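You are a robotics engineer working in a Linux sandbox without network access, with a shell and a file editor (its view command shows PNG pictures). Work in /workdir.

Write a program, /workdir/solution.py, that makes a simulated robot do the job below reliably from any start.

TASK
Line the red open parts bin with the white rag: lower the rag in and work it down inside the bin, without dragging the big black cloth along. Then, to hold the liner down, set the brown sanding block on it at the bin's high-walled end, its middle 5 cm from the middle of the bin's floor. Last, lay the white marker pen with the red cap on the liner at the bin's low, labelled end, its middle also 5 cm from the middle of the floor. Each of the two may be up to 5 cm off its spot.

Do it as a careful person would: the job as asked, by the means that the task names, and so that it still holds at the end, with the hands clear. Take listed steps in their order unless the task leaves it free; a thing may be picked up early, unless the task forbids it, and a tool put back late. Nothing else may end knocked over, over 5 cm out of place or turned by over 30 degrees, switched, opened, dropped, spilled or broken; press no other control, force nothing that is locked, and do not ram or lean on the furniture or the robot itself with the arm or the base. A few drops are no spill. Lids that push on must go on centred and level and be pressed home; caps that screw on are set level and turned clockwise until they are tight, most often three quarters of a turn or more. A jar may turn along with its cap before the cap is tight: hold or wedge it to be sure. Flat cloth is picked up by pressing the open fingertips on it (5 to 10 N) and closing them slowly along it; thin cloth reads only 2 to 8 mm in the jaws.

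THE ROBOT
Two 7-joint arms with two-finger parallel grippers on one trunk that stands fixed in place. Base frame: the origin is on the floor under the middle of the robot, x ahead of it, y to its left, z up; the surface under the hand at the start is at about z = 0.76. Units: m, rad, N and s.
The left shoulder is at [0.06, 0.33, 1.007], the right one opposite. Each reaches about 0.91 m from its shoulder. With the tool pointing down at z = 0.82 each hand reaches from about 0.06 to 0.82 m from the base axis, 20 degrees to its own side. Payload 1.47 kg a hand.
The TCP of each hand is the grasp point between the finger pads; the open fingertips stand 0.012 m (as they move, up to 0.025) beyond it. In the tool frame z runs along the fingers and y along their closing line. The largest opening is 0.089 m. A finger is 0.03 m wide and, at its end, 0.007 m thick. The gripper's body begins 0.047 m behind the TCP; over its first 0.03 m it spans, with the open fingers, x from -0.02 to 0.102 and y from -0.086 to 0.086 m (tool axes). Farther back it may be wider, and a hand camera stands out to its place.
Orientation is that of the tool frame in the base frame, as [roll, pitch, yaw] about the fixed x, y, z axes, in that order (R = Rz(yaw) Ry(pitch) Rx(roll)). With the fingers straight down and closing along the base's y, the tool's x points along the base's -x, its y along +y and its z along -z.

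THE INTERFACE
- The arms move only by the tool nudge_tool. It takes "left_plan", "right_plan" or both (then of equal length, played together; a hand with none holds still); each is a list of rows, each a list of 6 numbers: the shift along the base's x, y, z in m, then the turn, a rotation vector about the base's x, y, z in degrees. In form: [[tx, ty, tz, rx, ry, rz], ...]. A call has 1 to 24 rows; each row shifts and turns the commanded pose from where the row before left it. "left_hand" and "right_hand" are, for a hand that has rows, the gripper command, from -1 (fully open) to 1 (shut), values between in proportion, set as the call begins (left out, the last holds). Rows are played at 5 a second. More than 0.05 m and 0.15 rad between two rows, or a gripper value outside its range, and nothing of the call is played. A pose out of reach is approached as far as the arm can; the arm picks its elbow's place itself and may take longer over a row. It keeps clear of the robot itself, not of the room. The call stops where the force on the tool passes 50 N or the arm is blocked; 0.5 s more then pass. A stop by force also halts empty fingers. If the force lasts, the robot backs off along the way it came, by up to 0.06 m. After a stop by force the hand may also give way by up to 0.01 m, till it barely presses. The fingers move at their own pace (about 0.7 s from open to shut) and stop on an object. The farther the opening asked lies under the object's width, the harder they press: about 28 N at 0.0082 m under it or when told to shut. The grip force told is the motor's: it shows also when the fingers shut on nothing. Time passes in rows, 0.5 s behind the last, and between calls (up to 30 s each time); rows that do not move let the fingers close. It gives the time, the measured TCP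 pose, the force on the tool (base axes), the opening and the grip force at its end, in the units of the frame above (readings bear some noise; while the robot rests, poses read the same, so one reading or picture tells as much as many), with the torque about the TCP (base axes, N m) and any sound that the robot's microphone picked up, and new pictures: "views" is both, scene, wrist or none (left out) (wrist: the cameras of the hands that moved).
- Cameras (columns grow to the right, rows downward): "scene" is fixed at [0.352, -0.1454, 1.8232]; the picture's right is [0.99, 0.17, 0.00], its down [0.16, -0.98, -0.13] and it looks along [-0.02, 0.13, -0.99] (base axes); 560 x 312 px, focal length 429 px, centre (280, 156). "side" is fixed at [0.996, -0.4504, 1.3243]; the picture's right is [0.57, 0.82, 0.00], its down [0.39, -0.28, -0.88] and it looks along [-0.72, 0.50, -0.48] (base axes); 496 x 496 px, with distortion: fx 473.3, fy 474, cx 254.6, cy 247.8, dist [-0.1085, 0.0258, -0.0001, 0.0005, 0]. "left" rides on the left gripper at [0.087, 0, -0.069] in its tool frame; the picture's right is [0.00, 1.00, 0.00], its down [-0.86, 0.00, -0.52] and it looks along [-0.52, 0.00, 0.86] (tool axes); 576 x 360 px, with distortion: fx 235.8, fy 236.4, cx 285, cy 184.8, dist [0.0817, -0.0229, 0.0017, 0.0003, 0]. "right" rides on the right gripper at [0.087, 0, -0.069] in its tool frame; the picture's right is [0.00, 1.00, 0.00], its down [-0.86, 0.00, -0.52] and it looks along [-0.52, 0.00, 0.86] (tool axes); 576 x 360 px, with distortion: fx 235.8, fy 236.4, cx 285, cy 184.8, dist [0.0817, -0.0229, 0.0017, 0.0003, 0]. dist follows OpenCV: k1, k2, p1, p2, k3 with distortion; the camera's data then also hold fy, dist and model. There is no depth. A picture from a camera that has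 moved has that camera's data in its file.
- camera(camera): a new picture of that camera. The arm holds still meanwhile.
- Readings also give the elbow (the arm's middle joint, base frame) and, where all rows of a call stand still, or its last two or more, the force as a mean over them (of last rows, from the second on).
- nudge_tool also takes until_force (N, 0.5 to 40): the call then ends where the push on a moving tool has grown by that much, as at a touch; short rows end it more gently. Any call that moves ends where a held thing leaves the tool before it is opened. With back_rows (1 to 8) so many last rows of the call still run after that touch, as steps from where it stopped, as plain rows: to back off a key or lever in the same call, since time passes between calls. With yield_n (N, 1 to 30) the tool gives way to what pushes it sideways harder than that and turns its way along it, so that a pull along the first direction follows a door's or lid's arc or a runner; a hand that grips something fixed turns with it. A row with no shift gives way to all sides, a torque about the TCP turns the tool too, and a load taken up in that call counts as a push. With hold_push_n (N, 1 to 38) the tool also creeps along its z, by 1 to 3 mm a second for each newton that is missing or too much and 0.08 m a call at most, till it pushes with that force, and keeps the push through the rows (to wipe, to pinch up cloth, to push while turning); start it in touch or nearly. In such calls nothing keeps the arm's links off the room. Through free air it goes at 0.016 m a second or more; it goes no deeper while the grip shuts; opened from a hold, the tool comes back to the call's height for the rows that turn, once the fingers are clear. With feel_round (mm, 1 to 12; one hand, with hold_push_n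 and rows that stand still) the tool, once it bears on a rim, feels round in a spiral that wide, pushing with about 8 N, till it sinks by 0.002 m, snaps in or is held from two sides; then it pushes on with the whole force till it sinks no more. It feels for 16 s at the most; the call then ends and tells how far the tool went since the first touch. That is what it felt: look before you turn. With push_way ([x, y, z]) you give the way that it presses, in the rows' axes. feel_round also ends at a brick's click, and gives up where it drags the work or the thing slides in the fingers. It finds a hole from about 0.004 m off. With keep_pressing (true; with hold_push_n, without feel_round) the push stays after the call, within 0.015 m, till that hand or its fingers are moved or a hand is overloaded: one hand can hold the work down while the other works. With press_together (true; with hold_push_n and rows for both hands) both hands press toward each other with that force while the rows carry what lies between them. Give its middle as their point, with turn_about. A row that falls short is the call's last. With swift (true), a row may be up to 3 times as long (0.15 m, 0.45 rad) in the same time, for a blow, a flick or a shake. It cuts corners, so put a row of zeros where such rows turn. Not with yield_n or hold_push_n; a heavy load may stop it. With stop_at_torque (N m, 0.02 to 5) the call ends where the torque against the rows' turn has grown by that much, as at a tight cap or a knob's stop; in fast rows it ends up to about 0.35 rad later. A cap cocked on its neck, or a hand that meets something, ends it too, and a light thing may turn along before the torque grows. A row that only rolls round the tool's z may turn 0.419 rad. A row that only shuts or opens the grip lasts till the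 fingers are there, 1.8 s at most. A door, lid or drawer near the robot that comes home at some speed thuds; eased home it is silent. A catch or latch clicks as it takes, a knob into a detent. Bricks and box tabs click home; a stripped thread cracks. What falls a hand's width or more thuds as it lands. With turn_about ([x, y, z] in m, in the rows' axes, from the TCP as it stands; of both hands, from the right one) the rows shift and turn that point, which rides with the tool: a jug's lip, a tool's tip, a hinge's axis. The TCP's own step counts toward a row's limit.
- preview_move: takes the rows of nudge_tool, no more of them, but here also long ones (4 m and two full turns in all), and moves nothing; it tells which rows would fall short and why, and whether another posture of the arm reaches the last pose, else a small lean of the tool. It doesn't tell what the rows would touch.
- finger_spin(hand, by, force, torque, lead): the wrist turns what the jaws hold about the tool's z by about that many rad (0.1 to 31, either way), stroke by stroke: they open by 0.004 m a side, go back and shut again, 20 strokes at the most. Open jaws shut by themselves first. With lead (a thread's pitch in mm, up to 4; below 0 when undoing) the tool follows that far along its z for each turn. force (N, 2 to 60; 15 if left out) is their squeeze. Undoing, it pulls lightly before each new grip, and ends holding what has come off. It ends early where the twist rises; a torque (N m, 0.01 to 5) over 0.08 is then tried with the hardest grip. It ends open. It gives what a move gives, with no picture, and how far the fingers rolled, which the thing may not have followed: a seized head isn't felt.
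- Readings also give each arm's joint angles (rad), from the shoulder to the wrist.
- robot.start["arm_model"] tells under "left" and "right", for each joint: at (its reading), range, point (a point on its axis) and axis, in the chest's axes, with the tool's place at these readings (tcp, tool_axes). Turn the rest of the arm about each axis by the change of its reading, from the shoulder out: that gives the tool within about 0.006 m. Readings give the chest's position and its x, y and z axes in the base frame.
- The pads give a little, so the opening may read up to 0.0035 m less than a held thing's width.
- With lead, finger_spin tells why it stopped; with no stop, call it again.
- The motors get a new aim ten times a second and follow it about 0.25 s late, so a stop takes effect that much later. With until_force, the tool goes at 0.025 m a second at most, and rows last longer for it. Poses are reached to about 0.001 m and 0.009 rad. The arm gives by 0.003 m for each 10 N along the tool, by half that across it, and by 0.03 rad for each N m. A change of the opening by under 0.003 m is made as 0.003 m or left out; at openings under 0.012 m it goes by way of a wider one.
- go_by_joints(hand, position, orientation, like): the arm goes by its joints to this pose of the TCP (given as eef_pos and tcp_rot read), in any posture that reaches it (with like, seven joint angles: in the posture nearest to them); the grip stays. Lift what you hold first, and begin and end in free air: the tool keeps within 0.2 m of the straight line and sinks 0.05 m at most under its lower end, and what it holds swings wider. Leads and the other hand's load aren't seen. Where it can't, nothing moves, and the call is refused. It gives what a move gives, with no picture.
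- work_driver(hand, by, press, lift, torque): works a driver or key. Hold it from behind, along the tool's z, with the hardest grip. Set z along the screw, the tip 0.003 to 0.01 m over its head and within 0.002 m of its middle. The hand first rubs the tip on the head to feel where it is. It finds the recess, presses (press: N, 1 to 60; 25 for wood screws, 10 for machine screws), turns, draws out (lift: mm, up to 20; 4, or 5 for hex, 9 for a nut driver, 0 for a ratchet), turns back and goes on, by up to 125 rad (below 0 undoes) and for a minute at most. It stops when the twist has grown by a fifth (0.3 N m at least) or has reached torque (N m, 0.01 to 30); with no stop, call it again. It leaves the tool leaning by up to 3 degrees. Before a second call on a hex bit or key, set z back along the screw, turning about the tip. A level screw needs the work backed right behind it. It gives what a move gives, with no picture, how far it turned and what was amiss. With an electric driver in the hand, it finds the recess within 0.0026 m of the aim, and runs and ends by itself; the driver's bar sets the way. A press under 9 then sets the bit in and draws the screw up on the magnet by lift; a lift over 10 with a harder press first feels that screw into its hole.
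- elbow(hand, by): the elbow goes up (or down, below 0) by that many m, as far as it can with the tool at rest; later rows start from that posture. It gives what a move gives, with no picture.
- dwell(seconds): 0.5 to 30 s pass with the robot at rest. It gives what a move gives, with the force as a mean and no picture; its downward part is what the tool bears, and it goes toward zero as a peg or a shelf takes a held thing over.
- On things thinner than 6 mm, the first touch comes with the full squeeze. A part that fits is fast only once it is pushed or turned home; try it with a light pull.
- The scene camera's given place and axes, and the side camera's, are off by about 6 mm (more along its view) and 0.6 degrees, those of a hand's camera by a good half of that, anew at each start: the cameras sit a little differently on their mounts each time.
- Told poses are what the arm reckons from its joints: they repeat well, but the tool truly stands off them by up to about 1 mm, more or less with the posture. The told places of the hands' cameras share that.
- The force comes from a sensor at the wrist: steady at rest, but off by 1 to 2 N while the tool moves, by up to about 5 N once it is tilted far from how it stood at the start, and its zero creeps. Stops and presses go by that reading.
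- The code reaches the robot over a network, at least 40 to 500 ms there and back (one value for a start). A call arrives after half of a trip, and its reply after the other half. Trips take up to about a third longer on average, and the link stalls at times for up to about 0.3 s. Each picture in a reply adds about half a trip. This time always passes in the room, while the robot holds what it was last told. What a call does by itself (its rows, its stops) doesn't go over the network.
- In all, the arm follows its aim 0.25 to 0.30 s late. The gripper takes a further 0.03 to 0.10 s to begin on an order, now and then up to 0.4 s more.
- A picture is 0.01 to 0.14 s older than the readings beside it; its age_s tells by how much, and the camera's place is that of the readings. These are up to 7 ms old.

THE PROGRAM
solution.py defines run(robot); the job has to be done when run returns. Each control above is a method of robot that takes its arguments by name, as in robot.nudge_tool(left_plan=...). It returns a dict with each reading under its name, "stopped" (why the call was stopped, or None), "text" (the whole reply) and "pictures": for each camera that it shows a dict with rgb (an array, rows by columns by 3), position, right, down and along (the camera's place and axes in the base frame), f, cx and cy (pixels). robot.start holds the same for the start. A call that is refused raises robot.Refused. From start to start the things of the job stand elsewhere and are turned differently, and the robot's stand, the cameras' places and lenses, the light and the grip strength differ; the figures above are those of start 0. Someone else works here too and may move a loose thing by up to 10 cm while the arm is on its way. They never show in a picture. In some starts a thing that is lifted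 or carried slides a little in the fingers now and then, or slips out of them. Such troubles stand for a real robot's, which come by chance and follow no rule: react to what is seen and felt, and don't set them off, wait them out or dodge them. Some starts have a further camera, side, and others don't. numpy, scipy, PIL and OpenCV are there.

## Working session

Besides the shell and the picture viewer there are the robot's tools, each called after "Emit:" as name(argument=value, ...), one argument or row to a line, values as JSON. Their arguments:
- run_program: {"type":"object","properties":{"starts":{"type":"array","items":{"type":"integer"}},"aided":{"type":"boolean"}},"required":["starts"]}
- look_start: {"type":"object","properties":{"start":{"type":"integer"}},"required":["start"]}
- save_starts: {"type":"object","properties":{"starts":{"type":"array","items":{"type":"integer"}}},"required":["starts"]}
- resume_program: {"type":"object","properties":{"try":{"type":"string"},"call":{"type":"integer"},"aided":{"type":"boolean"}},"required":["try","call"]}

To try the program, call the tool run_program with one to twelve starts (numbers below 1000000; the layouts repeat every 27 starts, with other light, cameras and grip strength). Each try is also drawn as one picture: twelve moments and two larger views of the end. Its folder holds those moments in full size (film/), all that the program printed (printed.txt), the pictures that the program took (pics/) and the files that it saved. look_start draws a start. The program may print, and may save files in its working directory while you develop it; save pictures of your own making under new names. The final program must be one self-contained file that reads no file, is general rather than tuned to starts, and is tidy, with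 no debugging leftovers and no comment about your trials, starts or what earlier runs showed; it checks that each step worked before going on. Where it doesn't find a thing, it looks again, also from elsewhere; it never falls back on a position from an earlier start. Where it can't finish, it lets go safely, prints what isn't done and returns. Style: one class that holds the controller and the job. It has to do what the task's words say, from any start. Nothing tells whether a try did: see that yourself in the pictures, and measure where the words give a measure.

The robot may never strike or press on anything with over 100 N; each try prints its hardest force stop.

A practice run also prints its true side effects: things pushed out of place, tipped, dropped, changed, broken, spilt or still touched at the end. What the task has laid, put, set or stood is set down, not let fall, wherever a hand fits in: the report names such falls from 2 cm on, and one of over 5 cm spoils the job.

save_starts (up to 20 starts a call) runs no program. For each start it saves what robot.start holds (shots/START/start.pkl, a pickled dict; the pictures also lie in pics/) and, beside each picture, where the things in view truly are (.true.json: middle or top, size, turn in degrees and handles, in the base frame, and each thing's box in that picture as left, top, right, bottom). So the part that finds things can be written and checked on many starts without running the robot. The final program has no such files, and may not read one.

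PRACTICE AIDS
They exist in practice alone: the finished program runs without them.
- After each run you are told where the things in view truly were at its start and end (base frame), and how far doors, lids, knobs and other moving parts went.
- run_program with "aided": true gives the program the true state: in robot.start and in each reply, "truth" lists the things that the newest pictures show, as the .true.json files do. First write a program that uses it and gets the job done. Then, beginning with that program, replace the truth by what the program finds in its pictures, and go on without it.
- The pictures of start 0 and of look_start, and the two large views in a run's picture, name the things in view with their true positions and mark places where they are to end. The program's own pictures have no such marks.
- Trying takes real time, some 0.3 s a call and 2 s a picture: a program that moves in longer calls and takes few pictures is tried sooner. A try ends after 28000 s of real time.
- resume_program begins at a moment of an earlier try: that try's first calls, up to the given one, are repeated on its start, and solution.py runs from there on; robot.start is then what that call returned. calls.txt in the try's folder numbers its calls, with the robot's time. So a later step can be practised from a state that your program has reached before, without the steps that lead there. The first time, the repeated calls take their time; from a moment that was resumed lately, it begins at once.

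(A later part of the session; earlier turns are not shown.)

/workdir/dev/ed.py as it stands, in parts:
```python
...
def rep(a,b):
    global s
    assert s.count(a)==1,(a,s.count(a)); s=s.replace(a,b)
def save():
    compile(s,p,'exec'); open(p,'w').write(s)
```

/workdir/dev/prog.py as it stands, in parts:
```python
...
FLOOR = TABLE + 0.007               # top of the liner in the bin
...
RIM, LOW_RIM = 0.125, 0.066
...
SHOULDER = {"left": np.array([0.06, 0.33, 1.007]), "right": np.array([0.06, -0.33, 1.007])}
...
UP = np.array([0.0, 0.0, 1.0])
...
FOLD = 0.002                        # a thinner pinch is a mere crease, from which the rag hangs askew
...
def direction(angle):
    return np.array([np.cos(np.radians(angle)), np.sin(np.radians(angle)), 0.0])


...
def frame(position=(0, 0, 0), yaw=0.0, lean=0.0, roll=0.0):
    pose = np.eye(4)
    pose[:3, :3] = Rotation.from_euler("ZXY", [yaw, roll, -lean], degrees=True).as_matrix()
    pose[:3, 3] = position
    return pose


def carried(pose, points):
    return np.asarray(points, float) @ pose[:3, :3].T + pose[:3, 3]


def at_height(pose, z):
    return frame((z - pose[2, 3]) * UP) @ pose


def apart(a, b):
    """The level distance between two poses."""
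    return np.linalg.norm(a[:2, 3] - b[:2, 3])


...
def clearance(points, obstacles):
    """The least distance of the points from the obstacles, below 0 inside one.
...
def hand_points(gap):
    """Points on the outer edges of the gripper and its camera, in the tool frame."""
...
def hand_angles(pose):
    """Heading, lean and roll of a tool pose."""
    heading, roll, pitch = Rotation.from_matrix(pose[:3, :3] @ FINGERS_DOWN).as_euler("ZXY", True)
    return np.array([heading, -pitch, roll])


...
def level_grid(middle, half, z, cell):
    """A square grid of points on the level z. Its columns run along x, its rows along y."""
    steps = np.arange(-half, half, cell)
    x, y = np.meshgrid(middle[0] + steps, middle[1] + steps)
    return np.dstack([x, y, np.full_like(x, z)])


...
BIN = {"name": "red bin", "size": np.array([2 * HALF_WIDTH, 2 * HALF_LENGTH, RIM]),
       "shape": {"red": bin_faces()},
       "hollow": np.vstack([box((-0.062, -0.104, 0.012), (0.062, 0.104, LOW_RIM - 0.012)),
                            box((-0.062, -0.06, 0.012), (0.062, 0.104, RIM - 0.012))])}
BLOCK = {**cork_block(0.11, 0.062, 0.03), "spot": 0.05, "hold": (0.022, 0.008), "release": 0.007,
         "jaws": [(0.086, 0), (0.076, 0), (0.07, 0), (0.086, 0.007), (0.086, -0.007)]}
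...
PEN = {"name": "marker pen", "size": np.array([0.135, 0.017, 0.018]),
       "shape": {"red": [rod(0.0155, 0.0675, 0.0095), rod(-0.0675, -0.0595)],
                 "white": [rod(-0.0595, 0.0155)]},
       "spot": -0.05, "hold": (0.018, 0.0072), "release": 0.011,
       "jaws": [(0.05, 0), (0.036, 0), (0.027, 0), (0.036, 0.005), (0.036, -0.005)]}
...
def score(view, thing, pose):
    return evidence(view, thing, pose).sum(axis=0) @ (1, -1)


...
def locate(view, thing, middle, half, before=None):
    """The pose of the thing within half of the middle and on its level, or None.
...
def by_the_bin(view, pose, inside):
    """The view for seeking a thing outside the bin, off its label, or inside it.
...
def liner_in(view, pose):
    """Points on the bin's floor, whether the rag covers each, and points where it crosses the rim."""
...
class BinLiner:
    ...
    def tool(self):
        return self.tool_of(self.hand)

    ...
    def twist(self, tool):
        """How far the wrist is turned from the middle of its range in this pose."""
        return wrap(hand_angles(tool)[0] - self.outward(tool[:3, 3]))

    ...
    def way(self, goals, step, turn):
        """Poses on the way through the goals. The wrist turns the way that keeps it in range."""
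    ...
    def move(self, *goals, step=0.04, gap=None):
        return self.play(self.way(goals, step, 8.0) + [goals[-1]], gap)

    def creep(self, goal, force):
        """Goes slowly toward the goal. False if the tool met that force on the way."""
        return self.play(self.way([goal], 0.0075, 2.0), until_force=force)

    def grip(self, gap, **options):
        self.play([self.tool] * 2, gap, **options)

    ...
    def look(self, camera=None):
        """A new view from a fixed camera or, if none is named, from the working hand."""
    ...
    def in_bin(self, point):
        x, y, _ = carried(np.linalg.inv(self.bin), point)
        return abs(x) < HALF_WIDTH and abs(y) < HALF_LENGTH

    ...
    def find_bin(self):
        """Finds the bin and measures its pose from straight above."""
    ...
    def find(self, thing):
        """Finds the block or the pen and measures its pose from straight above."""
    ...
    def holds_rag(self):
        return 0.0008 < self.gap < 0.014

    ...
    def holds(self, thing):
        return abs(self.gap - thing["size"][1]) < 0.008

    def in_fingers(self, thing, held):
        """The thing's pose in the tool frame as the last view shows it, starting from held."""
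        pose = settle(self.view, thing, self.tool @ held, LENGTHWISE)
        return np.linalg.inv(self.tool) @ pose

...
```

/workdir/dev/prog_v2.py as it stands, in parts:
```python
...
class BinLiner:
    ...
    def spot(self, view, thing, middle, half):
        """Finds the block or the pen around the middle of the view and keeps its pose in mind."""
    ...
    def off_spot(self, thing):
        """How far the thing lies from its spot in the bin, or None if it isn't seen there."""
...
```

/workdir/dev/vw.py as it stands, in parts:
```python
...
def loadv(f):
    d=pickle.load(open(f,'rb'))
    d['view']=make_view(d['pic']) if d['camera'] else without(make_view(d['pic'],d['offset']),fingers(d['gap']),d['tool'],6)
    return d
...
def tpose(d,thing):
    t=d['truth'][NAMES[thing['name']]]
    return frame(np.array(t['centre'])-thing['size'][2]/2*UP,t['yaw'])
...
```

```bash
cd /workdir; ls runs | tail -14; cat dev/harness.py | head -80; cat dev/stub_drop.py; cat /tmp/dl.sh
```

```text
035_start4
035_start5
035_start7
035_start9
036_start10
036_start11
036_start12
036_start14
036_start17
036_start2
036_start23
036_start3
036_start7
036_start8
"""dev harness: logs the program's estimates against the truth (aided runs only)"""
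import sys,time,pickle,os; sys.path.insert(0,'/workdir/dev')
import prog
from prog import *
NAMES={'red bin':'red parts bin','sanding block':'sanding block','marker pen':'marker pen'}
def log(*a): print(*a,file=open('log.txt','a'))
class Spy:
    def __init__(s,r): s._r=r; s.start=r.start; s.Refused=r.Refused; s.T={t['name']:t for t in r.start.get('truth',[])}; s.fresh=set(); s.n=0; s.t=0; s.t0=time.time()
    def __getattr__(s,k):
        f=getattr(s._r,k)
        def g(**kw):
            out=f(**kw); s.n+=k!='preview_move'; s.t=out.get('time_s',s.t)
            if k=='nudge_tool':
                h='left' if 'left_plan' in kw else 'right'
                log(f"#{s.n} t={s.t:.1f}/{time.time()-s.t0:.0f} {h[0]} n={len(kw[h+'_plan'])}",*[f'{a[:5]}={b:.2f}' for a,b in kw.items() if isinstance(b,float)],np.round(out[h+'_eef_pos'],3).tolist(),'F',out[h+'_contact_force'],'gap',out[h+'_finger_gap'],'J7',round(out[h+'_joint angles'][6],1),(out['stopped'] or '')[:80].replace('stopped in','STOP').replace('the force on the tool changed','force'))
            if out.get('truth'):
                s.fresh={t['name'] for t in out['truth']}
                for t in out['truth']:
                    o=s.T.get(t['name'])
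                    if o and 'centre' in t and t['name'] in NAMES.values() and np.linalg.norm(np.subtract(o['centre'],t['centre']))>0.008: log('  truth',t['name'],o['centre'],o.get('yaw'),'->',t['centre'],t.get('yaw'),t.get('tilt'))
                    s.T[t['name']]=t
            if k=='preview_move' and 'fall short' in out['text']: log('  preview:',out['text'][:200].replace('\n',' '))
            if k=='camera': s.pic=out['pictures'][kw['camera']]
            return out
        return g
class Dev(BinLiner):
    def __init__(s,r):
        super().__init__(Spy(r)); L,R,N=prog.locate,prog.locate_rag,prog.liner_in
        def locate(view,thing,*a):
            P=L(view,thing,*a)
            log(f'  #{s.robot.n} see',thing['name']+({.062:' EDGE',.11:' END'}.get(thing['size'][2],'')),None if P is None else f"{np.round(P[:3,3],3)} {s.err(thing,P)} {np.round(match(view,thing,P),2)} sc {score(view,thing,P):.0f}"); return P
        def locate_rag(*a):
            g=R(*a); t=s.robot.T.get('white rag')
            log(f'  #{s.robot.n} see rag',g and (g['whole'],np.round(g['corners'][0],3),np.round(g['centre'],3),round(len(g['points'])*9e-6,3),t and t['own_corners'][0])); return g
        def liner_in(v,P):
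            f,l,c=N(v,P); t=s.robot.T.get('white rag'); I=np.linalg.inv(P)
            log(f'  #{s.robot.n} liner',round(l.mean(),2),np.round(2.2*(f*~l[:,None]).mean(0)[:2],3),len(c),np.round(c.mean(0),3) if len(c) else '',t and np.round(carried(I,[t['centre']]+t['own_corners']),3).tolist(),t and t['top_z']); return f,l,c
        prog.locate,prog.locate_rag,prog.liner_in=locate,locate_rag,liner_in
    def look(s,camera=None):
        v=super().look(camera); os.makedirs('views',exist_ok=True)
        pickle.dump(dict(pic=s.robot.pic,camera=camera,tool=s.tool,gap=s.gap,offset=np.array(s.robot.pic['position'])-v['position'],bin=s.bin,truth=dict(s.robot.T),fresh=s.robot.fresh),open(f'view{s.robot.n:03d}.pkl','wb')); return v
    def err(s,thing,P):
        t=s.robot.T.get(NAMES[thing['name']])
        if t is None: return ''
        e=(carried(P,(0,0,thing['size'][2]/2))-t['centre'])*1000; dy=wrap(bearing(P[:3,0])-t['yaw'])
        if thing['name']==BLOCK['name']: dy=wrap(2*dy)/2
        return f"err {np.round(e,1)} {dy:.1f} tilt {t['tilt']}"+('' if t['name'] in s.robot.fresh else ' (stale)')
    def in_fingers(s,thing,held):
        H=super().in_fingers(thing,held)
        log('  in_fingers',s.err(thing,s.tool@held),'->',s.err(thing,s.tool@H)); return H
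    def calibrate(s): super().calibrate(); log('  calib',s.hand,np.round(s.camera_offsets[s.hand],4))
    def best(s,options):
        o=super().best(options)
        log('  best',len(options),None if o is None else f"{o[0]:.4f} {np.round(hand_angles(o[1]))} tw {s.twist(o[1]):.0f}"); return o
    def press(s,point,shift=(0,0,0),*a,**k):
        log('  press',np.round(point,3),np.round(shift,3),k.get('turn','')); return super().press(point,np.array(shift,float),*a,**k)
    def grab(s,th):
        for i in range(12):
            h=s.take(th,s.find(th))
            if h is not None and not (s.rise() and s.holds(th)): s.release(.007); continue
            if h is not None: print('held',th['name'],'after',i+1); return h
        raise RuntimeError('TEST no hold of '+th['name'])
    def drop(s,th,h,goal):
        """test aid: lets the thing fall from the goal pose"""
        for flip in (0,180):
            T=goal@frame(yaw=flip)@np.linalg.inv(h)
            if abs(s.twist(T))<150 and s.reaches(T): break
        s.descend(T,3.5); log('  DROP',th['name'],np.round(carried(np.linalg.inv(s.bin),(s.tool@h)[:3,3]),3))
        s.poses[th['name']]=at_height(s.tool@h,TABLE); s.release(.012)
import sys; sys.path.insert(0,'/workdir/dev')
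from harness import *
B,P=BLOCK['name'],PEN['name']
TESTS={3:{B:(0,0,.18),P:(0,0,.18)},10:{B:(0,0,.08),P:(0,0,.08)},12:{B:(0,-.06,.18),P:(.02,.04,.18)},14:{B:(.03,0,.18)},17:{P:(-.03,0,.18)}}
class Dropper(Dev):
    todo={}
    def set_down(s,thing,held):
        if thing['name'] in s.todo:
            d=s.todo.pop(thing['name']); held=s.aim(thing,held,-.005)
            s.descend(frame(s.bin[:3,:3]@d)@s.plan_setting(thing,held,-.005),3.5); log('  DROP',thing['name']); print('TEST DROP',thing['name'],d)
            s.grip(s.gap+.006); s.let_go(thing,held); return False
        return super().set_down(thing,held)
def run(robot):
    d=Dropper(robot)
    for n,t in TESTS.items():
        st=pickle.load(open(f'/workdir/shots/{n}/start.pkl','rb'))
        if np.allclose(st['left_eef_pos'],robot.start['left_eef_pos'],atol=1e-3) and np.allclose(st['right_eef_pos'],robot.start['right_eef_pos'],atol=1e-3): d.todo=dict(t)
    d.run()
awk '/DROP/{f=1} f' runs/$1/log.txt | grep -v "see red bin\|None$\|in_fingers\|=-1.00" | grep "STOP\|truth\|best\|press\|=1.00\|see .*err\|DROP\|liner" | cut -c1-135 | sed 's/sanding block/blk/; s/marker pen/pen/; s/ J7 [-0-9.]*//' | sed -n "$2"
```

```bash
cd /workdir; d=$(ls -d runs/036_start17*); ls $d | head -20; grep -n "DROP" $d/log.txt | head; awk '/DROP/{f=1} f' $d/log.txt | cut -c1-170 | head -70
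```

```text
calls.txt
film
film.png
log.txt
pics
printed.txt
solution.py
view003.pkl
view005.pkl
view007.pkl
view010.pkl
view011.pkl
view012.pkl
view013.pkl
view015.pkl
view021.pkl
view031.pkl
view038.pkl
view044.pkl
view052.pkl
151:  DROP marker pen
  DROP marker pen
#99 t=268.2/1778 l n=2 left_=0.43 [0.409, 0.016, 0.978] F [-0.6, 0.3, -0.4] gap 0.0256 J7 1.0 
  truth marker pen [0.399, 0.015, 0.957] 3.0 -> [0.361, -0.001, 0.779] -151.0 113
#100 t=269.7/1781 l n=2 left_=0.18 [0.409, 0.016, 0.978] F [-0.5, 0.4, -0.4] gap 0.0365 J7 1.0 
#101 t=271.8/1785 l n=4 left_=-1.00 [0.332, 0.018, 1.015] F [-0.6, 0.1, -0.3] gap 0.0888 J7 1.1 
  #102 see red bin [ 0.402 -0.046  0.76 ] err [-1.6  0.3 -0.5] 0.2 tilt 0 [0.92 0.99 0.04] sc 21997
  #102 see marker pen [ 0.361 -0.     0.767] err [-0.4  0.5 -3. ] 0.9 tilt 113 [1.   0.75 0.  ] sc 1113
#103 t=275.1/1793 l n=3 left_=-1.00 [0.296, -0.0, 1.022] F [-0.6, 0.1, -0.1] gap 0.0888 J7 1.2 
  #104 see red bin [ 0.402 -0.045  0.76 ] err [-1.9  0.7 -0.5] 0.5 tilt 0 [0.86 0.99 0.04] sc 18049
  #104 see marker pen [ 0.36  -0.001  0.767] err [-0.6  0.4 -3. ] 1.2 tilt 113 [1.   0.75 0.  ] sc 1130
  best 0 None
  press [0.359 0.002 0.785] [-0.003 -0.016  0.   ] -30
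  best 1 0.0003 [120.  10.   0.] tw 168
#105 t=282.3/1809 l n=21 left_=0.33 [0.353, 0.012, 0.95] F [0.2, -0.1, -0.7] gap 0.0296 J7 3.0 
#106 t=289.2/1834 l n=21 until=3.00 [0.352, 0.013, 0.807] F [0.1, 0.1, -0.5] gap 0.0301 J7 3.0 STOP row 21 (left hand): force by as much as was a
#107 t=292.5/1885 l n=12 hold_=3.00 [0.356, -0.002, 0.794] F [-0.8, 0.9, 0.5] gap 0.0296 J7 2.6 
  truth marker pen [0.36, -0.004, 0.776] -152.0 -> [0.354, -0.022, 0.775] 180.0 74
#108 t=295.2/1906 l n=9 [0.355, -0.002, 0.95] F [0.3, -0.1, -0.5] gap 0.0301 J7 2.5 
#109 t=297.3/1911 l n=4 left_=-1.00 [0.356, -0.065, 1.021] F [-0.1, 0.2, -0.7] gap 0.0883 J7 2.6 
  #110 see red bin [ 0.399 -0.049  0.76 ] err [-1.5  0.9 -0.5] -0.3 tilt 0 [0.98 0.99 0.04] sc 17223
  #110 see marker pen [ 0.353 -0.016  0.767] err [-2.2  0.8  0. ] 2.2 tilt 91 [1.  0.7 0. ] sc 1036
  best 5 0.0162 [-174.   20.    0.] tw -123
#111 t=304.8/1928 l n=24 left_=-1.00 [0.348, -0.032, 0.974] F [-0.2, 0.3, -0.5] gap 0.0883 J7 -1.0 
#112 t=308.1/1934 l n=12 left_=-1.00 [0.343, -0.016, 0.952] F [0.5, -0.2, -0.8] gap 0.0883 J7 -2.4 
  #113 see marker pen [ 0.353 -0.016  0.767] err [-2.1  0.6  0. ] 2.0 tilt 91 [1.   0.68 0.  ] sc 1388
#114 t=310.2/1938 l n=2 left_=-0.12 [0.344, -0.018, 0.95] F [0.3, -0.1, -0.6] gap 0.0496 J7 -2.4 
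#115 t=317.4/1958 l n=21 until=4.00 [0.343, -0.017, 0.798] F [0.3, 0.0, -0.5] gap 0.0496 J7 -2.5 
#116 t=323.5/2054 l n=2 left_=1.00 [0.343, -0.017, 0.798] F [0.7, -0.3, -0.2] gap 0.0173 J7 -2.5 
  in_fingers err [-2.4 -1.   1.7] -1.2 tilt 97 -> err [ 3.1 -0.5  1.6] -1.2 tilt 97
#118 t=327.2/2120 l n=11 [0.343, -0.018, 0.98] F [0.6, -0.1, -1.2] gap 0.0173 J7 -2.4 
  truth sanding block [0.427, -0.072, 0.782] 175.0 -> [0.375, -0.073, 0.781] 137.0 177
  truth marker pen [0.355, -0.015, 0.775] -173.0 -> [0.355, -0.015, 0.957] -173.0 97
  best 1 0.0035 [ 1. 20.  0.] tw 37
#119 t=333.4/2206 l n=24 [0.343, 0.117, 0.98] F [-0.3, 0.2, -0.6] gap 0.0173 J7 0.5 
  truth marker pen [0.355, -0.015, 0.957] -173.0 -> [0.331, 0.118, 0.957] -5.0 98
#120 t=334.7/2231 l n=2 [0.344, 0.123, 0.981] F [-0.2, -0.1, -0.4] gap 0.0173 J7 0.6 
#121 t=342.6/2367 l n=24 until=3.50 [0.343, 0.122, 0.806] F [-0.2, 0.0, 0.8] gap 0.0173 J7 0.9 
  truth marker pen [0.332, 0.122, 0.958] 2.0 -> [0.331, 0.122, 0.783] 2.0 98
#122 t=344.1/2398 l n=4 until=3.50 [0.344, 0.122, 0.799] F [-0.2, -0.2, 1.4] gap 0.0173 J7 1.0 STOP row 3 (left hand): force by as much as was as
#123 t=345.8/2429 l n=2 left_=0.36 [0.344, 0.122, 0.8] F [-0.2, -0.2, 0.2] gap 0.028 J7 1.0 
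#124 t=348.5/2448 l n=9 [0.344, 0.123, 0.95] F [-0.4, 0.1, -0.3] gap 0.028 J7 0.6 
#125 t=350.6/2453 l n=4 left_=-1.00 [0.27, 0.122, 1.015] F [-0.4, 0.2, -0.6] gap 0.0888 J7 0.6 
  #126 see marker pen [0.33  0.125 0.76 ] err [ 0.2 -0.8 -8. ] 1.0 tilt 96 [1.   0.69 0.  ] sc 991
  best 5 0.0147 [-0. 20.  0.] tw 36
#127 t=353.6/2458 l n=4 left_=-1.00 [0.34, 0.13, 0.951] F [-0.2, 0.3, 0.1] gap 0.0888 J7 0.6 
  #128 see marker pen [0.328 0.126 0.76 ] err [-1.8  0.1 -8. ] 1.0 tilt 96 [1.   0.72 0.01] sc 1375
#129 t=355.8/2462 l n=2 left_=0.19 [0.337, 0.132, 0.95] F [-0.4, 0.3, -0.3] gap 0.0355 J7 0.6 
#130 t=363.3/2506 l n=22 until=4.00 [0.338, 0.13, 0.795] F [-0.3, 0.3, 2.0] gap 0.0355 J7 0.9 STOP row 22 (left hand): force by as much as was a
#131 t=364.8/2538 l n=2 left_=1.00 [0.338, 0.131, 0.795] F [-0.5, 0.6, 3.0] gap 0.0189 J7 0.9 
  in_fingers err [ 0.3  1.  -7.7] -0.2 tilt 75 -> err [-0.2  1.  -7.7] -0.2 tilt 75
#133 t=368.5/2633 l n=11 [0.338, 0.132, 0.98] F [-0.3, 0.3, -0.8] gap 0.0189 J7 0.6 
  truth marker pen [0.328, 0.13, 0.781] 0.0 -> [0.329, 0.131, 0.965] 0.0 75
  best 63 0.0042 [ 1. 20.  0.] tw 47
#134 t=371.6/2687 l n=6 [0.377, -0.005, 0.98] F [-0.3, 0.2, -0.4] gap 0.0189 J7 1.0 STOP row 6 (left hand): the held thing left the tool; the commanded pose i
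  truth marker pen [0.329, 0.131, 0.965] 0.0 -> [0.368, -0.006, 0.965] 1.0 75
  in_fingers err [-0.8  1.1 -7.2] -0.1 tilt 75 -> err [-0.8  1.1 -7.2] -0.1 tilt 75
  #135 see red bin [ 0.4  -0.05  0.76] err [-0.7  0.5 -0.5] 0.0 tilt 0 [0.73 0.93 0.  ] sc 25563
  best 58 0.0043 [ 1. 20.  0.] tw 47
#136 t=374.9/2750 l n=2 [0.378, -0.004, 0.979] F [-0.3, 0.3, -0.4] gap 0.0189 J7 0.9 
#137 t=382.8/2918 l n=24 until=3.50 [0.377, -0.005, 0.804] F [-0.2, 0.4, 0.0] gap 0.0189 J7 1.7 
  truth marker pen [0.369, -0.005, 0.965] 1.0 -> [0.368, -0.006, 0.79] 1.0 75
#138 t=384.4/2964 l n=3 until=3.50 [0.378, -0.005, 0.798] F [0.0, 0.0, 1.2] gap 0.0189 J7 1.7 STOP row 3 (left hand): force by as much as was as
#139 t=385.9/3007 l n=2 left_=0.33 [0.378, -0.004, 0.798] F [1.3, 1.1, 0.8] gap 0.0296 J7 1.7 
#140 t=388.6/3053 l n=9 [0.377, -0.004, 0.949] F [-0.3, 0.2, -0.3] gap 0.0296 J7 1.0 
  truth marker pen [0.368, -0.01, 0.78] 2.0 -> [0.375, -0.017, 0.776] -21.0 4
#141 t=390.6/3064 l n=4 left_=-1.00 [0.304, -0.005, 1.016] F [-0.2, 0.2, -0.1] gap 0.0883 J7 0.9 
  #142 see red bin [ 0.397 -0.051  0.76 ] err [-2.1  1.   0.5] 0.3 tilt 0 [0.88 0.93 0.03] sc 24288
  #142 see marker pen [ 0.376 -0.016  0.767] err [1.4 1.4 0. ] -1.8 tilt 4 [1.   0.69 0.04] sc 1075
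#143 t=396.5/3081 l n=16 left_=-1.00 [0.321, 0.521, 1.12] F [-0.2, 0.3, -0.2] gap 0.0883 J7 -0.2 
```

```bash
cd /workdir; cat dev/ed.py; cat > /tmp/e1.py <<'EOF'
import sys; sys.path.insert(0,'dev'); import ed
ed.rep('''        """The clear ways to take the thing: (merit, tool pose, opening, pose in the tool, room)."""
        obstacles = self.obstacles(pose[:3, 3], thing)
        (ahead, height), options = thing["hold"], []
''','''        """The clear ways to take the thing: (merit, tool pose, opening, pose in the tool, room).

        On the liner the fingers stay higher and open less, so that they gather none of it.
        """
        obstacles = self.obstacles(pose[:3, 3], thing)
        (ahead, height), width_merit, options = thing["hold"], 0.2, []
        if self.in_bin(pose[:3, 3]):
            height, width_merit = height + 0.003, -0.5
''')
ed.rep('''merit = min(room, 0.012) + 0.2 * gap - 0.5 * abs(sidestep)''','''merit = min(room, 0.012) + width_merit * gap - 0.5 * abs(sidestep)''')
ed.rep('''        if self.holds(thing):
            self.look()
            if np.linalg.norm((self.in_fingers(thing, held) - held)[:3, 3]) < 0.012:
                self.taken_at = tool
                return held
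        self.grip(gap)
        return None
''','''        if self.holds(thing) and (self.in_bin(pose[:3, 3]) or self.sits_right(thing, held)):
            self.taken_at = tool
            return held
        self.grip(gap)
        return None
''')
ed.rep('''    def grasps(self, thing, pose):
''','''    def sits_right(self, thing, held):
        self.look()
        return np.linalg.norm((self.in_fingers(thing, held) - held)[:3, 3]) < 0.012

    def grasps(self, thing, pose):
''')
ed.rep('''        name, is_set, place = thing["name"], False, None
        for tries in range(20):
            pose = self.find(thing)
            off = apart(pose, self.bin @ frame((0, thing["spot"], 0)))
            if off < 0.042 and is_set:
                print(f"The {name} is set down {100 * off:.1f} cm from its spot.")
                return
            if off < 0.042 and tries >= 16:
                print(f"The {name} fell onto its spot and could not be set down anew.")
                return
            stance, inside = self.stance, self.in_bin(pose[:3, 3])
            place, is_set = place if inside else pose, False
''','''        name, is_set, place, tries_inside = thing["name"], False, None, 0
        for _ in range(20):
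            pose = self.find(thing)
            off = self.off_spot(thing)
            if off < 0.042 and is_set:
                print(f"The {name} is set down {100 * off:.1f} cm from its spot.")
                return
            if off < 0.047 and tries_inside >= 5:
                print(f"The {name} lies by its spot, but could not be set down anew.")
                return
            stance, inside = self.stance, self.in_bin(pose[:3, 3])
            place, is_set, tries_inside = place if inside else pose, False, tries_inside + inside
''')
ed.rep('''    def put_in(self, thing):
''','''    def off_spot(self, thing):
        return apart(self.poses[thing["name"]], self.bin @ frame((0, thing["spot"], 0)))

    def put_in(self, thing):
''')
ed.rep('''    def run(self):
        steps = [("finding the bin", self.prepare), ("lining the bin", self.line_bin),
                 ("setting the block on the liner", lambda: self.put_in(BLOCK)),
                 ("laying the pen on the liner", lambda: self.put_in(PEN))]
''','''    def check_work(self):
        """Makes sure that the liner and the block have stayed where they were put."""
        self.find_bin()
        _, lined, crossing = liner_in(self.view, self.bin)
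        if lined.mean() < 0.5 or len(crossing) > 10:
            raise RuntimeError("the liner has come out of place")
        self.find(BLOCK)
        if self.off_spot(BLOCK) > 0.05:
            self.put_in(BLOCK)
        print(f"The job is done. The liner covers {100 * lined.mean():.0f} % of the bin's floor.")

    def run(self):
        steps = [("finding the bin", self.prepare), ("lining the bin", self.line_bin),
                 ("setting the block on the liner", lambda: self.put_in(BLOCK)),
                 ("laying the pen on the liner", lambda: self.put_in(PEN)),
                 ("leaving the liner and its weights in place", self.check_work)]
''')
ed.save()
EOF
python3 /tmp/e1.py; python3 -m pyflakes dev/prog.py 2>&1 | head; awk 'length>100{print FILENAME": "FNR": "length}' dev/prog.py | wc -l;  awk 'length>100{print FNR": "length": "$0}' dev/prog.py
```

```text
p='/workdir/dev/prog.py'; s=open(p).read()
def swap(a,b,new):
    global s
    i=s.index(a); j=s.index(b,i); s=s[:i]+new+s[j:]
def rep(a,b):
    global s
    assert s.count(a)==1,(a,s.count(a)); s=s.replace(a,b)
def save():
    compile(s,p,'exec'); open(p,'w').write(s)
python3.13: No module named pyflakes
14
30: 102: FOLD = 0.002                        # a thinner pinch is a mere crease, from which the rag hangs askew
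73: 105:     distances = [np.linalg.norm((points - shoulder)[..., :2], axis=-1) for shoulder in SHOULDER.values()]
302: 102:         ((-x, -0.3), (x, -y), LOW_RIM), ((post, -0.2), (x, -y), RIM), ((-x, -0.2), (-post, -y), RIM))]
309: 101:     radius = np.linalg.norm(level_grid((0, 0), 20.5 * cell, 0.0, cell) + cell / 2 * (1 - UP), axis=2)
321: 101:     """How many pixels in the outline of the pieces are seen to have the colour, and how many not."""
386: 101:     """For each colour of the thing, how many pixels around it have that colour, and how many not."""
421: 101:         starts = [before] + [before @ frame(0.012 * direction(angle)) for angle in (0, 90, 180, 270)]
475: 101:     return patch.sum() * min(wrinkles, 0.025) * max(0.54 - np.percentile(light[ring], 80) / level, 0)
517: 102:     """Points on the bin's floor, whether the rag covers each, and points where it crosses the rim."""
769: 102:         stance, pose = max(fits, key=lambda fit: score(view, *fit) * (1.15 if fit[0] is thing else 1))
890: 103:             stroke = [frame(point + part * shift, part * turn) @ frame(-point) for part in (0, 0.5, 1)]
891: 103:             room = min(clearance(carried(move @ tool, hand_points(gap)), obstacles) for move in stroke)
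951: 103:         if firm and self.creep(at_height(self.tool, self.tool[2, 3] + 0.06), 2.5) and self.holds_rag():
1130: 104:                 effort = 0.15 * np.hypot(x, back) + 1e-5 * abs(self.twist(tool) - self.twist(self.tool))
```

```bash
cd /workdir; cat > /tmp/e2.py <<'EOF'
import sys; sys.path.insert(0,'dev'); import ed
ed.rep('''FOLD = 0.002                        # a thinner pinch is a mere crease, from which the rag hangs askew''',
       '''FOLD = 0.002                        # a thinner pinch is a crease, from which the rag hangs askew''')
ed.rep('''    distances = [np.linalg.norm((points - shoulder)[..., :2], axis=-1) for shoulder in SHOULDER.values()]
''','''    distances = [np.linalg.norm((points - at)[..., :2], axis=-1) for at in SHOULDER.values()]
''')
ed.rep('''    return [(pose, low, high, top, 0.0) for low, high, top in (
        ((x, -0.2), (0.2, 0.2), RIM), ((-0.2, -0.2), (-x, 0.2), RIM), ((-x, y), (x, 0.3), RIM),
        ((-x, -0.3), (x, -y), LOW_RIM), ((post, -0.2), (x, -y), RIM), ((-x, -0.2), (-post, -y), RIM))]
''','''    walls = [((x, -0.2), (0.2, 0.2), RIM), ((-0.2, -0.2), (-x, 0.2), RIM),
             ((-x, y), (x, 0.3), RIM), ((-x, -0.3), (x, -y), LOW_RIM),
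             ((post, -0.2), (x, -y), RIM), ((-x, -0.2), (-post, -y), RIM)]
    return [(pose, low, high, top, 0.0) for low, high, top in walls]
''')
ed.rep('''    radius = np.linalg.norm(level_grid((0, 0), 20.5 * cell, 0.0, cell) + cell / 2 * (1 - UP), axis=2)
''','''    radius = cell * np.hypot(*np.mgrid[-20:21, -20:21])
''')
ed.rep('''"""How many pixels in the outline of the pieces are seen to have the colour, and how many not."""''',
       '''"""How many pixels within the pieces' outline are seen to have the colour, and how many not."""''')
ed.rep('''"""For each colour of the thing, how many pixels around it have that colour, and how many not."""''',
       '''"""For each colour of the thing, how many pixels around it have it, and how many not."""''')
ed.rep('''        starts = [before] + [before @ frame(0.012 * direction(angle)) for angle in (0, 90, 180, 270)]
''','''        starts = [before] + [before @ frame(0.012 * direction(way)) for way in (0, 90, 180, 270)]
''')
ed.rep('''    return patch.sum() * min(wrinkles, 0.025) * max(0.54 - np.percentile(light[ring], 80) / level, 0)
''','''    contrast = max(0.54 - np.percentile(light[ring], 80) / level, 0)
    return patch.sum() * min(wrinkles, 0.025) * contrast
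''')
ed.rep('''"""Points on the bin's floor, whether the rag covers each, and points where it crosses the rim."""''',
       '''"""Points on the bin's floor, whether the rag covers each, and where it crosses the rim."""''')
ed.rep('''        stance, pose = max(fits, key=lambda fit: score(view, *fit) * (1.15 if fit[0] is thing else 1))
''','''        stance, pose = max(fits, key=lambda fit: score(view, *fit) * (1 + 0.15 * (fit[0] is thing)))
''')
ed.rep('''            stroke = [frame(point + part * shift, part * turn) @ frame(-point) for part in (0, 0.5, 1)]
            room = min(clearance(carried(move @ tool, hand_points(gap)), obstacles) for move in stroke)
''','''            gripper = carried(tool, hand_points(gap))
            room = min(clearance(carried(move, gripper), obstacles) for move in stroke)
''')
ed.rep('''        obstacles, present, options = self.obstacles(point, on), hand_angles(self.tool)[0], []
''','''        stroke = [frame(point + part * shift, part * turn) @ frame(-point) for part in (0, 0.5, 1)]
        obstacles, present, options = self.obstacles(point, on), hand_angles(self.tool)[0], []
''')
ed.rep('''options.append((min(room, 0.015) - effort, tool, gap, stroke[-1]))''','''options.append((min(room, 0.015) - effort, tool, gap))''')
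ed.rep('''        _, tool, gap, stroke = plan
''','''        _, tool, gap = plan
''')
ed.rep('''self.way([stroke @ self.tool], 0.006, 3.0)''','''self.way([stroke[-1] @ self.tool], 0.006, 3.0)''')
ed.rep('''        self.move(at_height(self.tool, self.tool[2, 3] + 0.015), step=0.005)
        firm = self.gap > FOLD or not choosy
        if firm and self.creep(at_height(self.tool, self.tool[2, 3] + 0.06), 2.5) and self.holds_rag():
''','''        self.move(frame(0.015 * UP) @ self.tool, step=0.005)
        firm = self.gap > FOLD or not choosy
        if firm and self.creep(frame(0.06 * UP) @ self.tool, 2.5) and self.holds_rag():
''')
ed.rep('''                effort = 0.15 * np.hypot(x, back) + 1e-5 * abs(self.twist(tool) - self.twist(self.tool))
                options.append((min(room, 0.01) - effort, tool))
''','''                swing = abs(self.twist(tool) - self.twist(self.tool))
                options.append((min(room, 0.01) - 0.15 * np.hypot(x, back) - 1e-5 * swing, tool))
''')
ed.save()
EOF
python3 - <<'EOF'
import sys; sys.path.insert(0,'/workdir/dev')
import prog, numpy as np
cell=.004
r=np.linalg.norm(prog.level_grid((0, 0), 20.5 * cell, 0.0, cell) + cell / 2 * (1 - prog.UP), axis=2)
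r2=cell * np.hypot(*np.mgrid[-20:21, -20:21]); print(r.shape,r2.shape, np.abs(r-r2).max() if r.shape==r2.shape else '')
EOF
python3 /tmp/e2.py; awk 'length>100{print FNR": "length": "$0}' dev/prog.py; cat dev/vw.py; cat dev/finals.py
```

```text
(41, 41) (41, 41) 1.942890293094024e-16
"""helpers for the harness's pickled views"""
import sys,pickle,glob,os; sys.path.insert(0,'/workdir/dev')
import importlib,prog
from prog import *
NAMES={'red bin':'red parts bin','sanding block':'sanding block','marker pen':'marker pen'}
def loadv(f):
    d=pickle.load(open(f,'rb'))
    d['view']=make_view(d['pic']) if d['camera'] else without(make_view(d['pic'],d['offset']),fingers(d['gap']),d['tool'],6)
    return d
def loadp(f,gap=OPEN):
    """view from a run's pics/NNN_cam.png"""
    import json
    p=json.load(open(f[:-4]+'.json')); p['rgb']=cv2.imread(f)[:,:,::-1].copy()
    if f.endswith(('scene.png','side.png')): return make_view(p),None
    A=np.array([p['right'],p['down'],p['along']]).T
    M=np.array([[0,1,0],[-.857,0,-.515],[-.515,0,.857]]).T
    T=np.eye(4); T[:3,:3]=Rotation.from_matrix(A@M.T).as_matrix(); T[:3,3]=p['position']-T[:3,:3]@CAMERA
    return without(make_view(p),fingers(gap),T,6),T
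def tpose(d,thing):
    t=d['truth'][NAMES[thing['name']]]
    return frame(np.array(t['centre'])-thing['size'][2]/2*UP,t['yaw'])
def outline(im,v,pieces,pose,col):
    m=silhouette(v,pieces,pose); c,_=cv2.findContours(m,cv2.RETR_LIST,cv2.CHAIN_APPROX_NONE); cv2.drawContours(im,c,-1,col,1)
def cmap(v):
    m=np.zeros_like(v['rgb'])
    for k,c in (('red',(255,0,0)),('cork',(0,255,0)),('white',(200,200,200)),('blue',(0,0,255))): m+=v[k][...,None]*np.array(c,np.float32)
    return m.clip(0,255).astype(np.uint8)
def grid(ims,cols,out='/workdir/dev/m.png'):
    H=max(i.shape[0] for i in ims); W=max(i.shape[1] for i in ims)
    ims=[cv2.copyMakeBorder(np.ascontiguousarray(i),0,H-i.shape[0],0,W-i.shape[1],0) for i in ims]
    while len(ims)%cols: ims.append(0*ims[0])
    cv2.imwrite(out,np.vstack([np.hstack(ims[i:i+cols]) for i in range(0,len(ims),cols)])[:,:,::-1])
def label(im,t): cv2.putText(im,t,(4,14),0,.45,(255,255,0),1); return im
def crop(v,im,point,half=0.16,size=360):
    c=project(v,point); z=(np.asarray(point)-v['position'])@v['axes'][:,2]; r=half*v['focal'][0]/z
    M=np.array([[size/2/r,0,size/2-c[0]*size/2/r],[0,size/2/r,size/2-c[1]*size/2/r]])
    return cv2.warpAffine(im,M,(size,size),flags=cv2.INTER_CUBIC)
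if __name__=='__main__':
    cols=int(sys.argv[1]); ims=[]
    for f in sys.argv[2:]:
        d=loadv(f); v=d['view']; P=tpose(d,BIN)[:3,3]+0.05*UP
        a=label(crop(v,v['rgb'].clip(0,255).astype(np.uint8),P,.19),f[5:]); b=crop(v,cmap(v),P,.19)
        ims.append(np.vstack([a,b]))
    grid(ims,cols)
"""last wrist view of each aided run, cropped round the bin: GLOB"""
import sys; sys.path.insert(0,'/workdir/dev')
from vw import *
ims=[]
for run in sorted(glob.glob('runs/'+sys.argv[1])):
    d=loadv(sorted(glob.glob(run+'/view*.pkl'))[-1]); v=d['view']
    ims.append(label(crop(v,v['rgb'].clip(0,255).astype(np.uint8),tpose(d,BIN)[:3,3]+.04*UP,.15,330),run[5:]))
grid(ims,4)
```

```bash
cd /workdir; cat > /tmp/t_fin.py <<'EOF'
import sys; sys.path.insert(0,'/workdir/dev')
from vw import *
for run in sorted(glob.glob('runs/03[56]_*')+glob.glob('runs/025_*')):
    fs=sorted(glob.glob(run+'/view*.pkl'))
    if not fs: continue
    d=loadv(fs[-1]); v=d['view']; P=tpose(d,BIN)
    Q=locate(v,BIN,P[:3,3],.25,P)
    if Q is None: print(run,'nobin'); continue
    f,l,c=liner_in(v,Q)
    b=locate(by_the_bin(v,Q,True),BLOCK,(*carried(Q,(0,.05,0))[:2],FLOOR),.2)
    print(run[5:],round(l.mean(),2),len(c), None if b is None else round(apart(b,tpose(d,BLOCK)),4))
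EOF
python3 /tmp/t_fin.py | head -50
```

```text
025_start1 0.07 0 None
025_start101 0.92 0 0.0043
025_start103 0.87 0 0.0033
025_start104 0.88 0 0.0024
025_start105 0.91 0 0.0046
runs/025_start11 nobin
025_start16 0.94 0 0.0044
025_start18 0.95 3 0.0046
025_start2 0.93 0 0.002
runs/025_start25 nobin
025_start26 0.92 0 0.0014
025_start8 0.84 3 0.0019
035_start1 0.89 0 0.0026
035_start105 0.93 0 0.0043
runs/035_start11 nobin
035_start13 0.93 0 0.0009
035_start22 0.9 0 0.0023
035_start23 0.82 0 0.0035
035_start25 0.9 0 0.002
035_start26 0.92 0 0.0022
035_start4 0.88 0 0.0028
035_start5 0.9 1 0.0013
035_start7 0.82 0 0.0029
035_start9 0.92 1 0.0026
036_start10 0.66 1 0.0015
036_start11 0.92 0 0.0002
036_start12 0.86 0 None
036_start14 0.91 0 0.0006
036_start17 0.58 13 0.0034
036_start2 0.93 0 0.0028
036_start23 0.91 1 0.0032
036_start3 0.91 1 0.0042
036_start7 0.84 0 0.0036
036_start8 0.88 0 0.0014
```

```bash
cd /workdir; cp dev/prog.py dev/prog_v5.py; cp dev/prog.py solution.py
```

```text
(no output)
```

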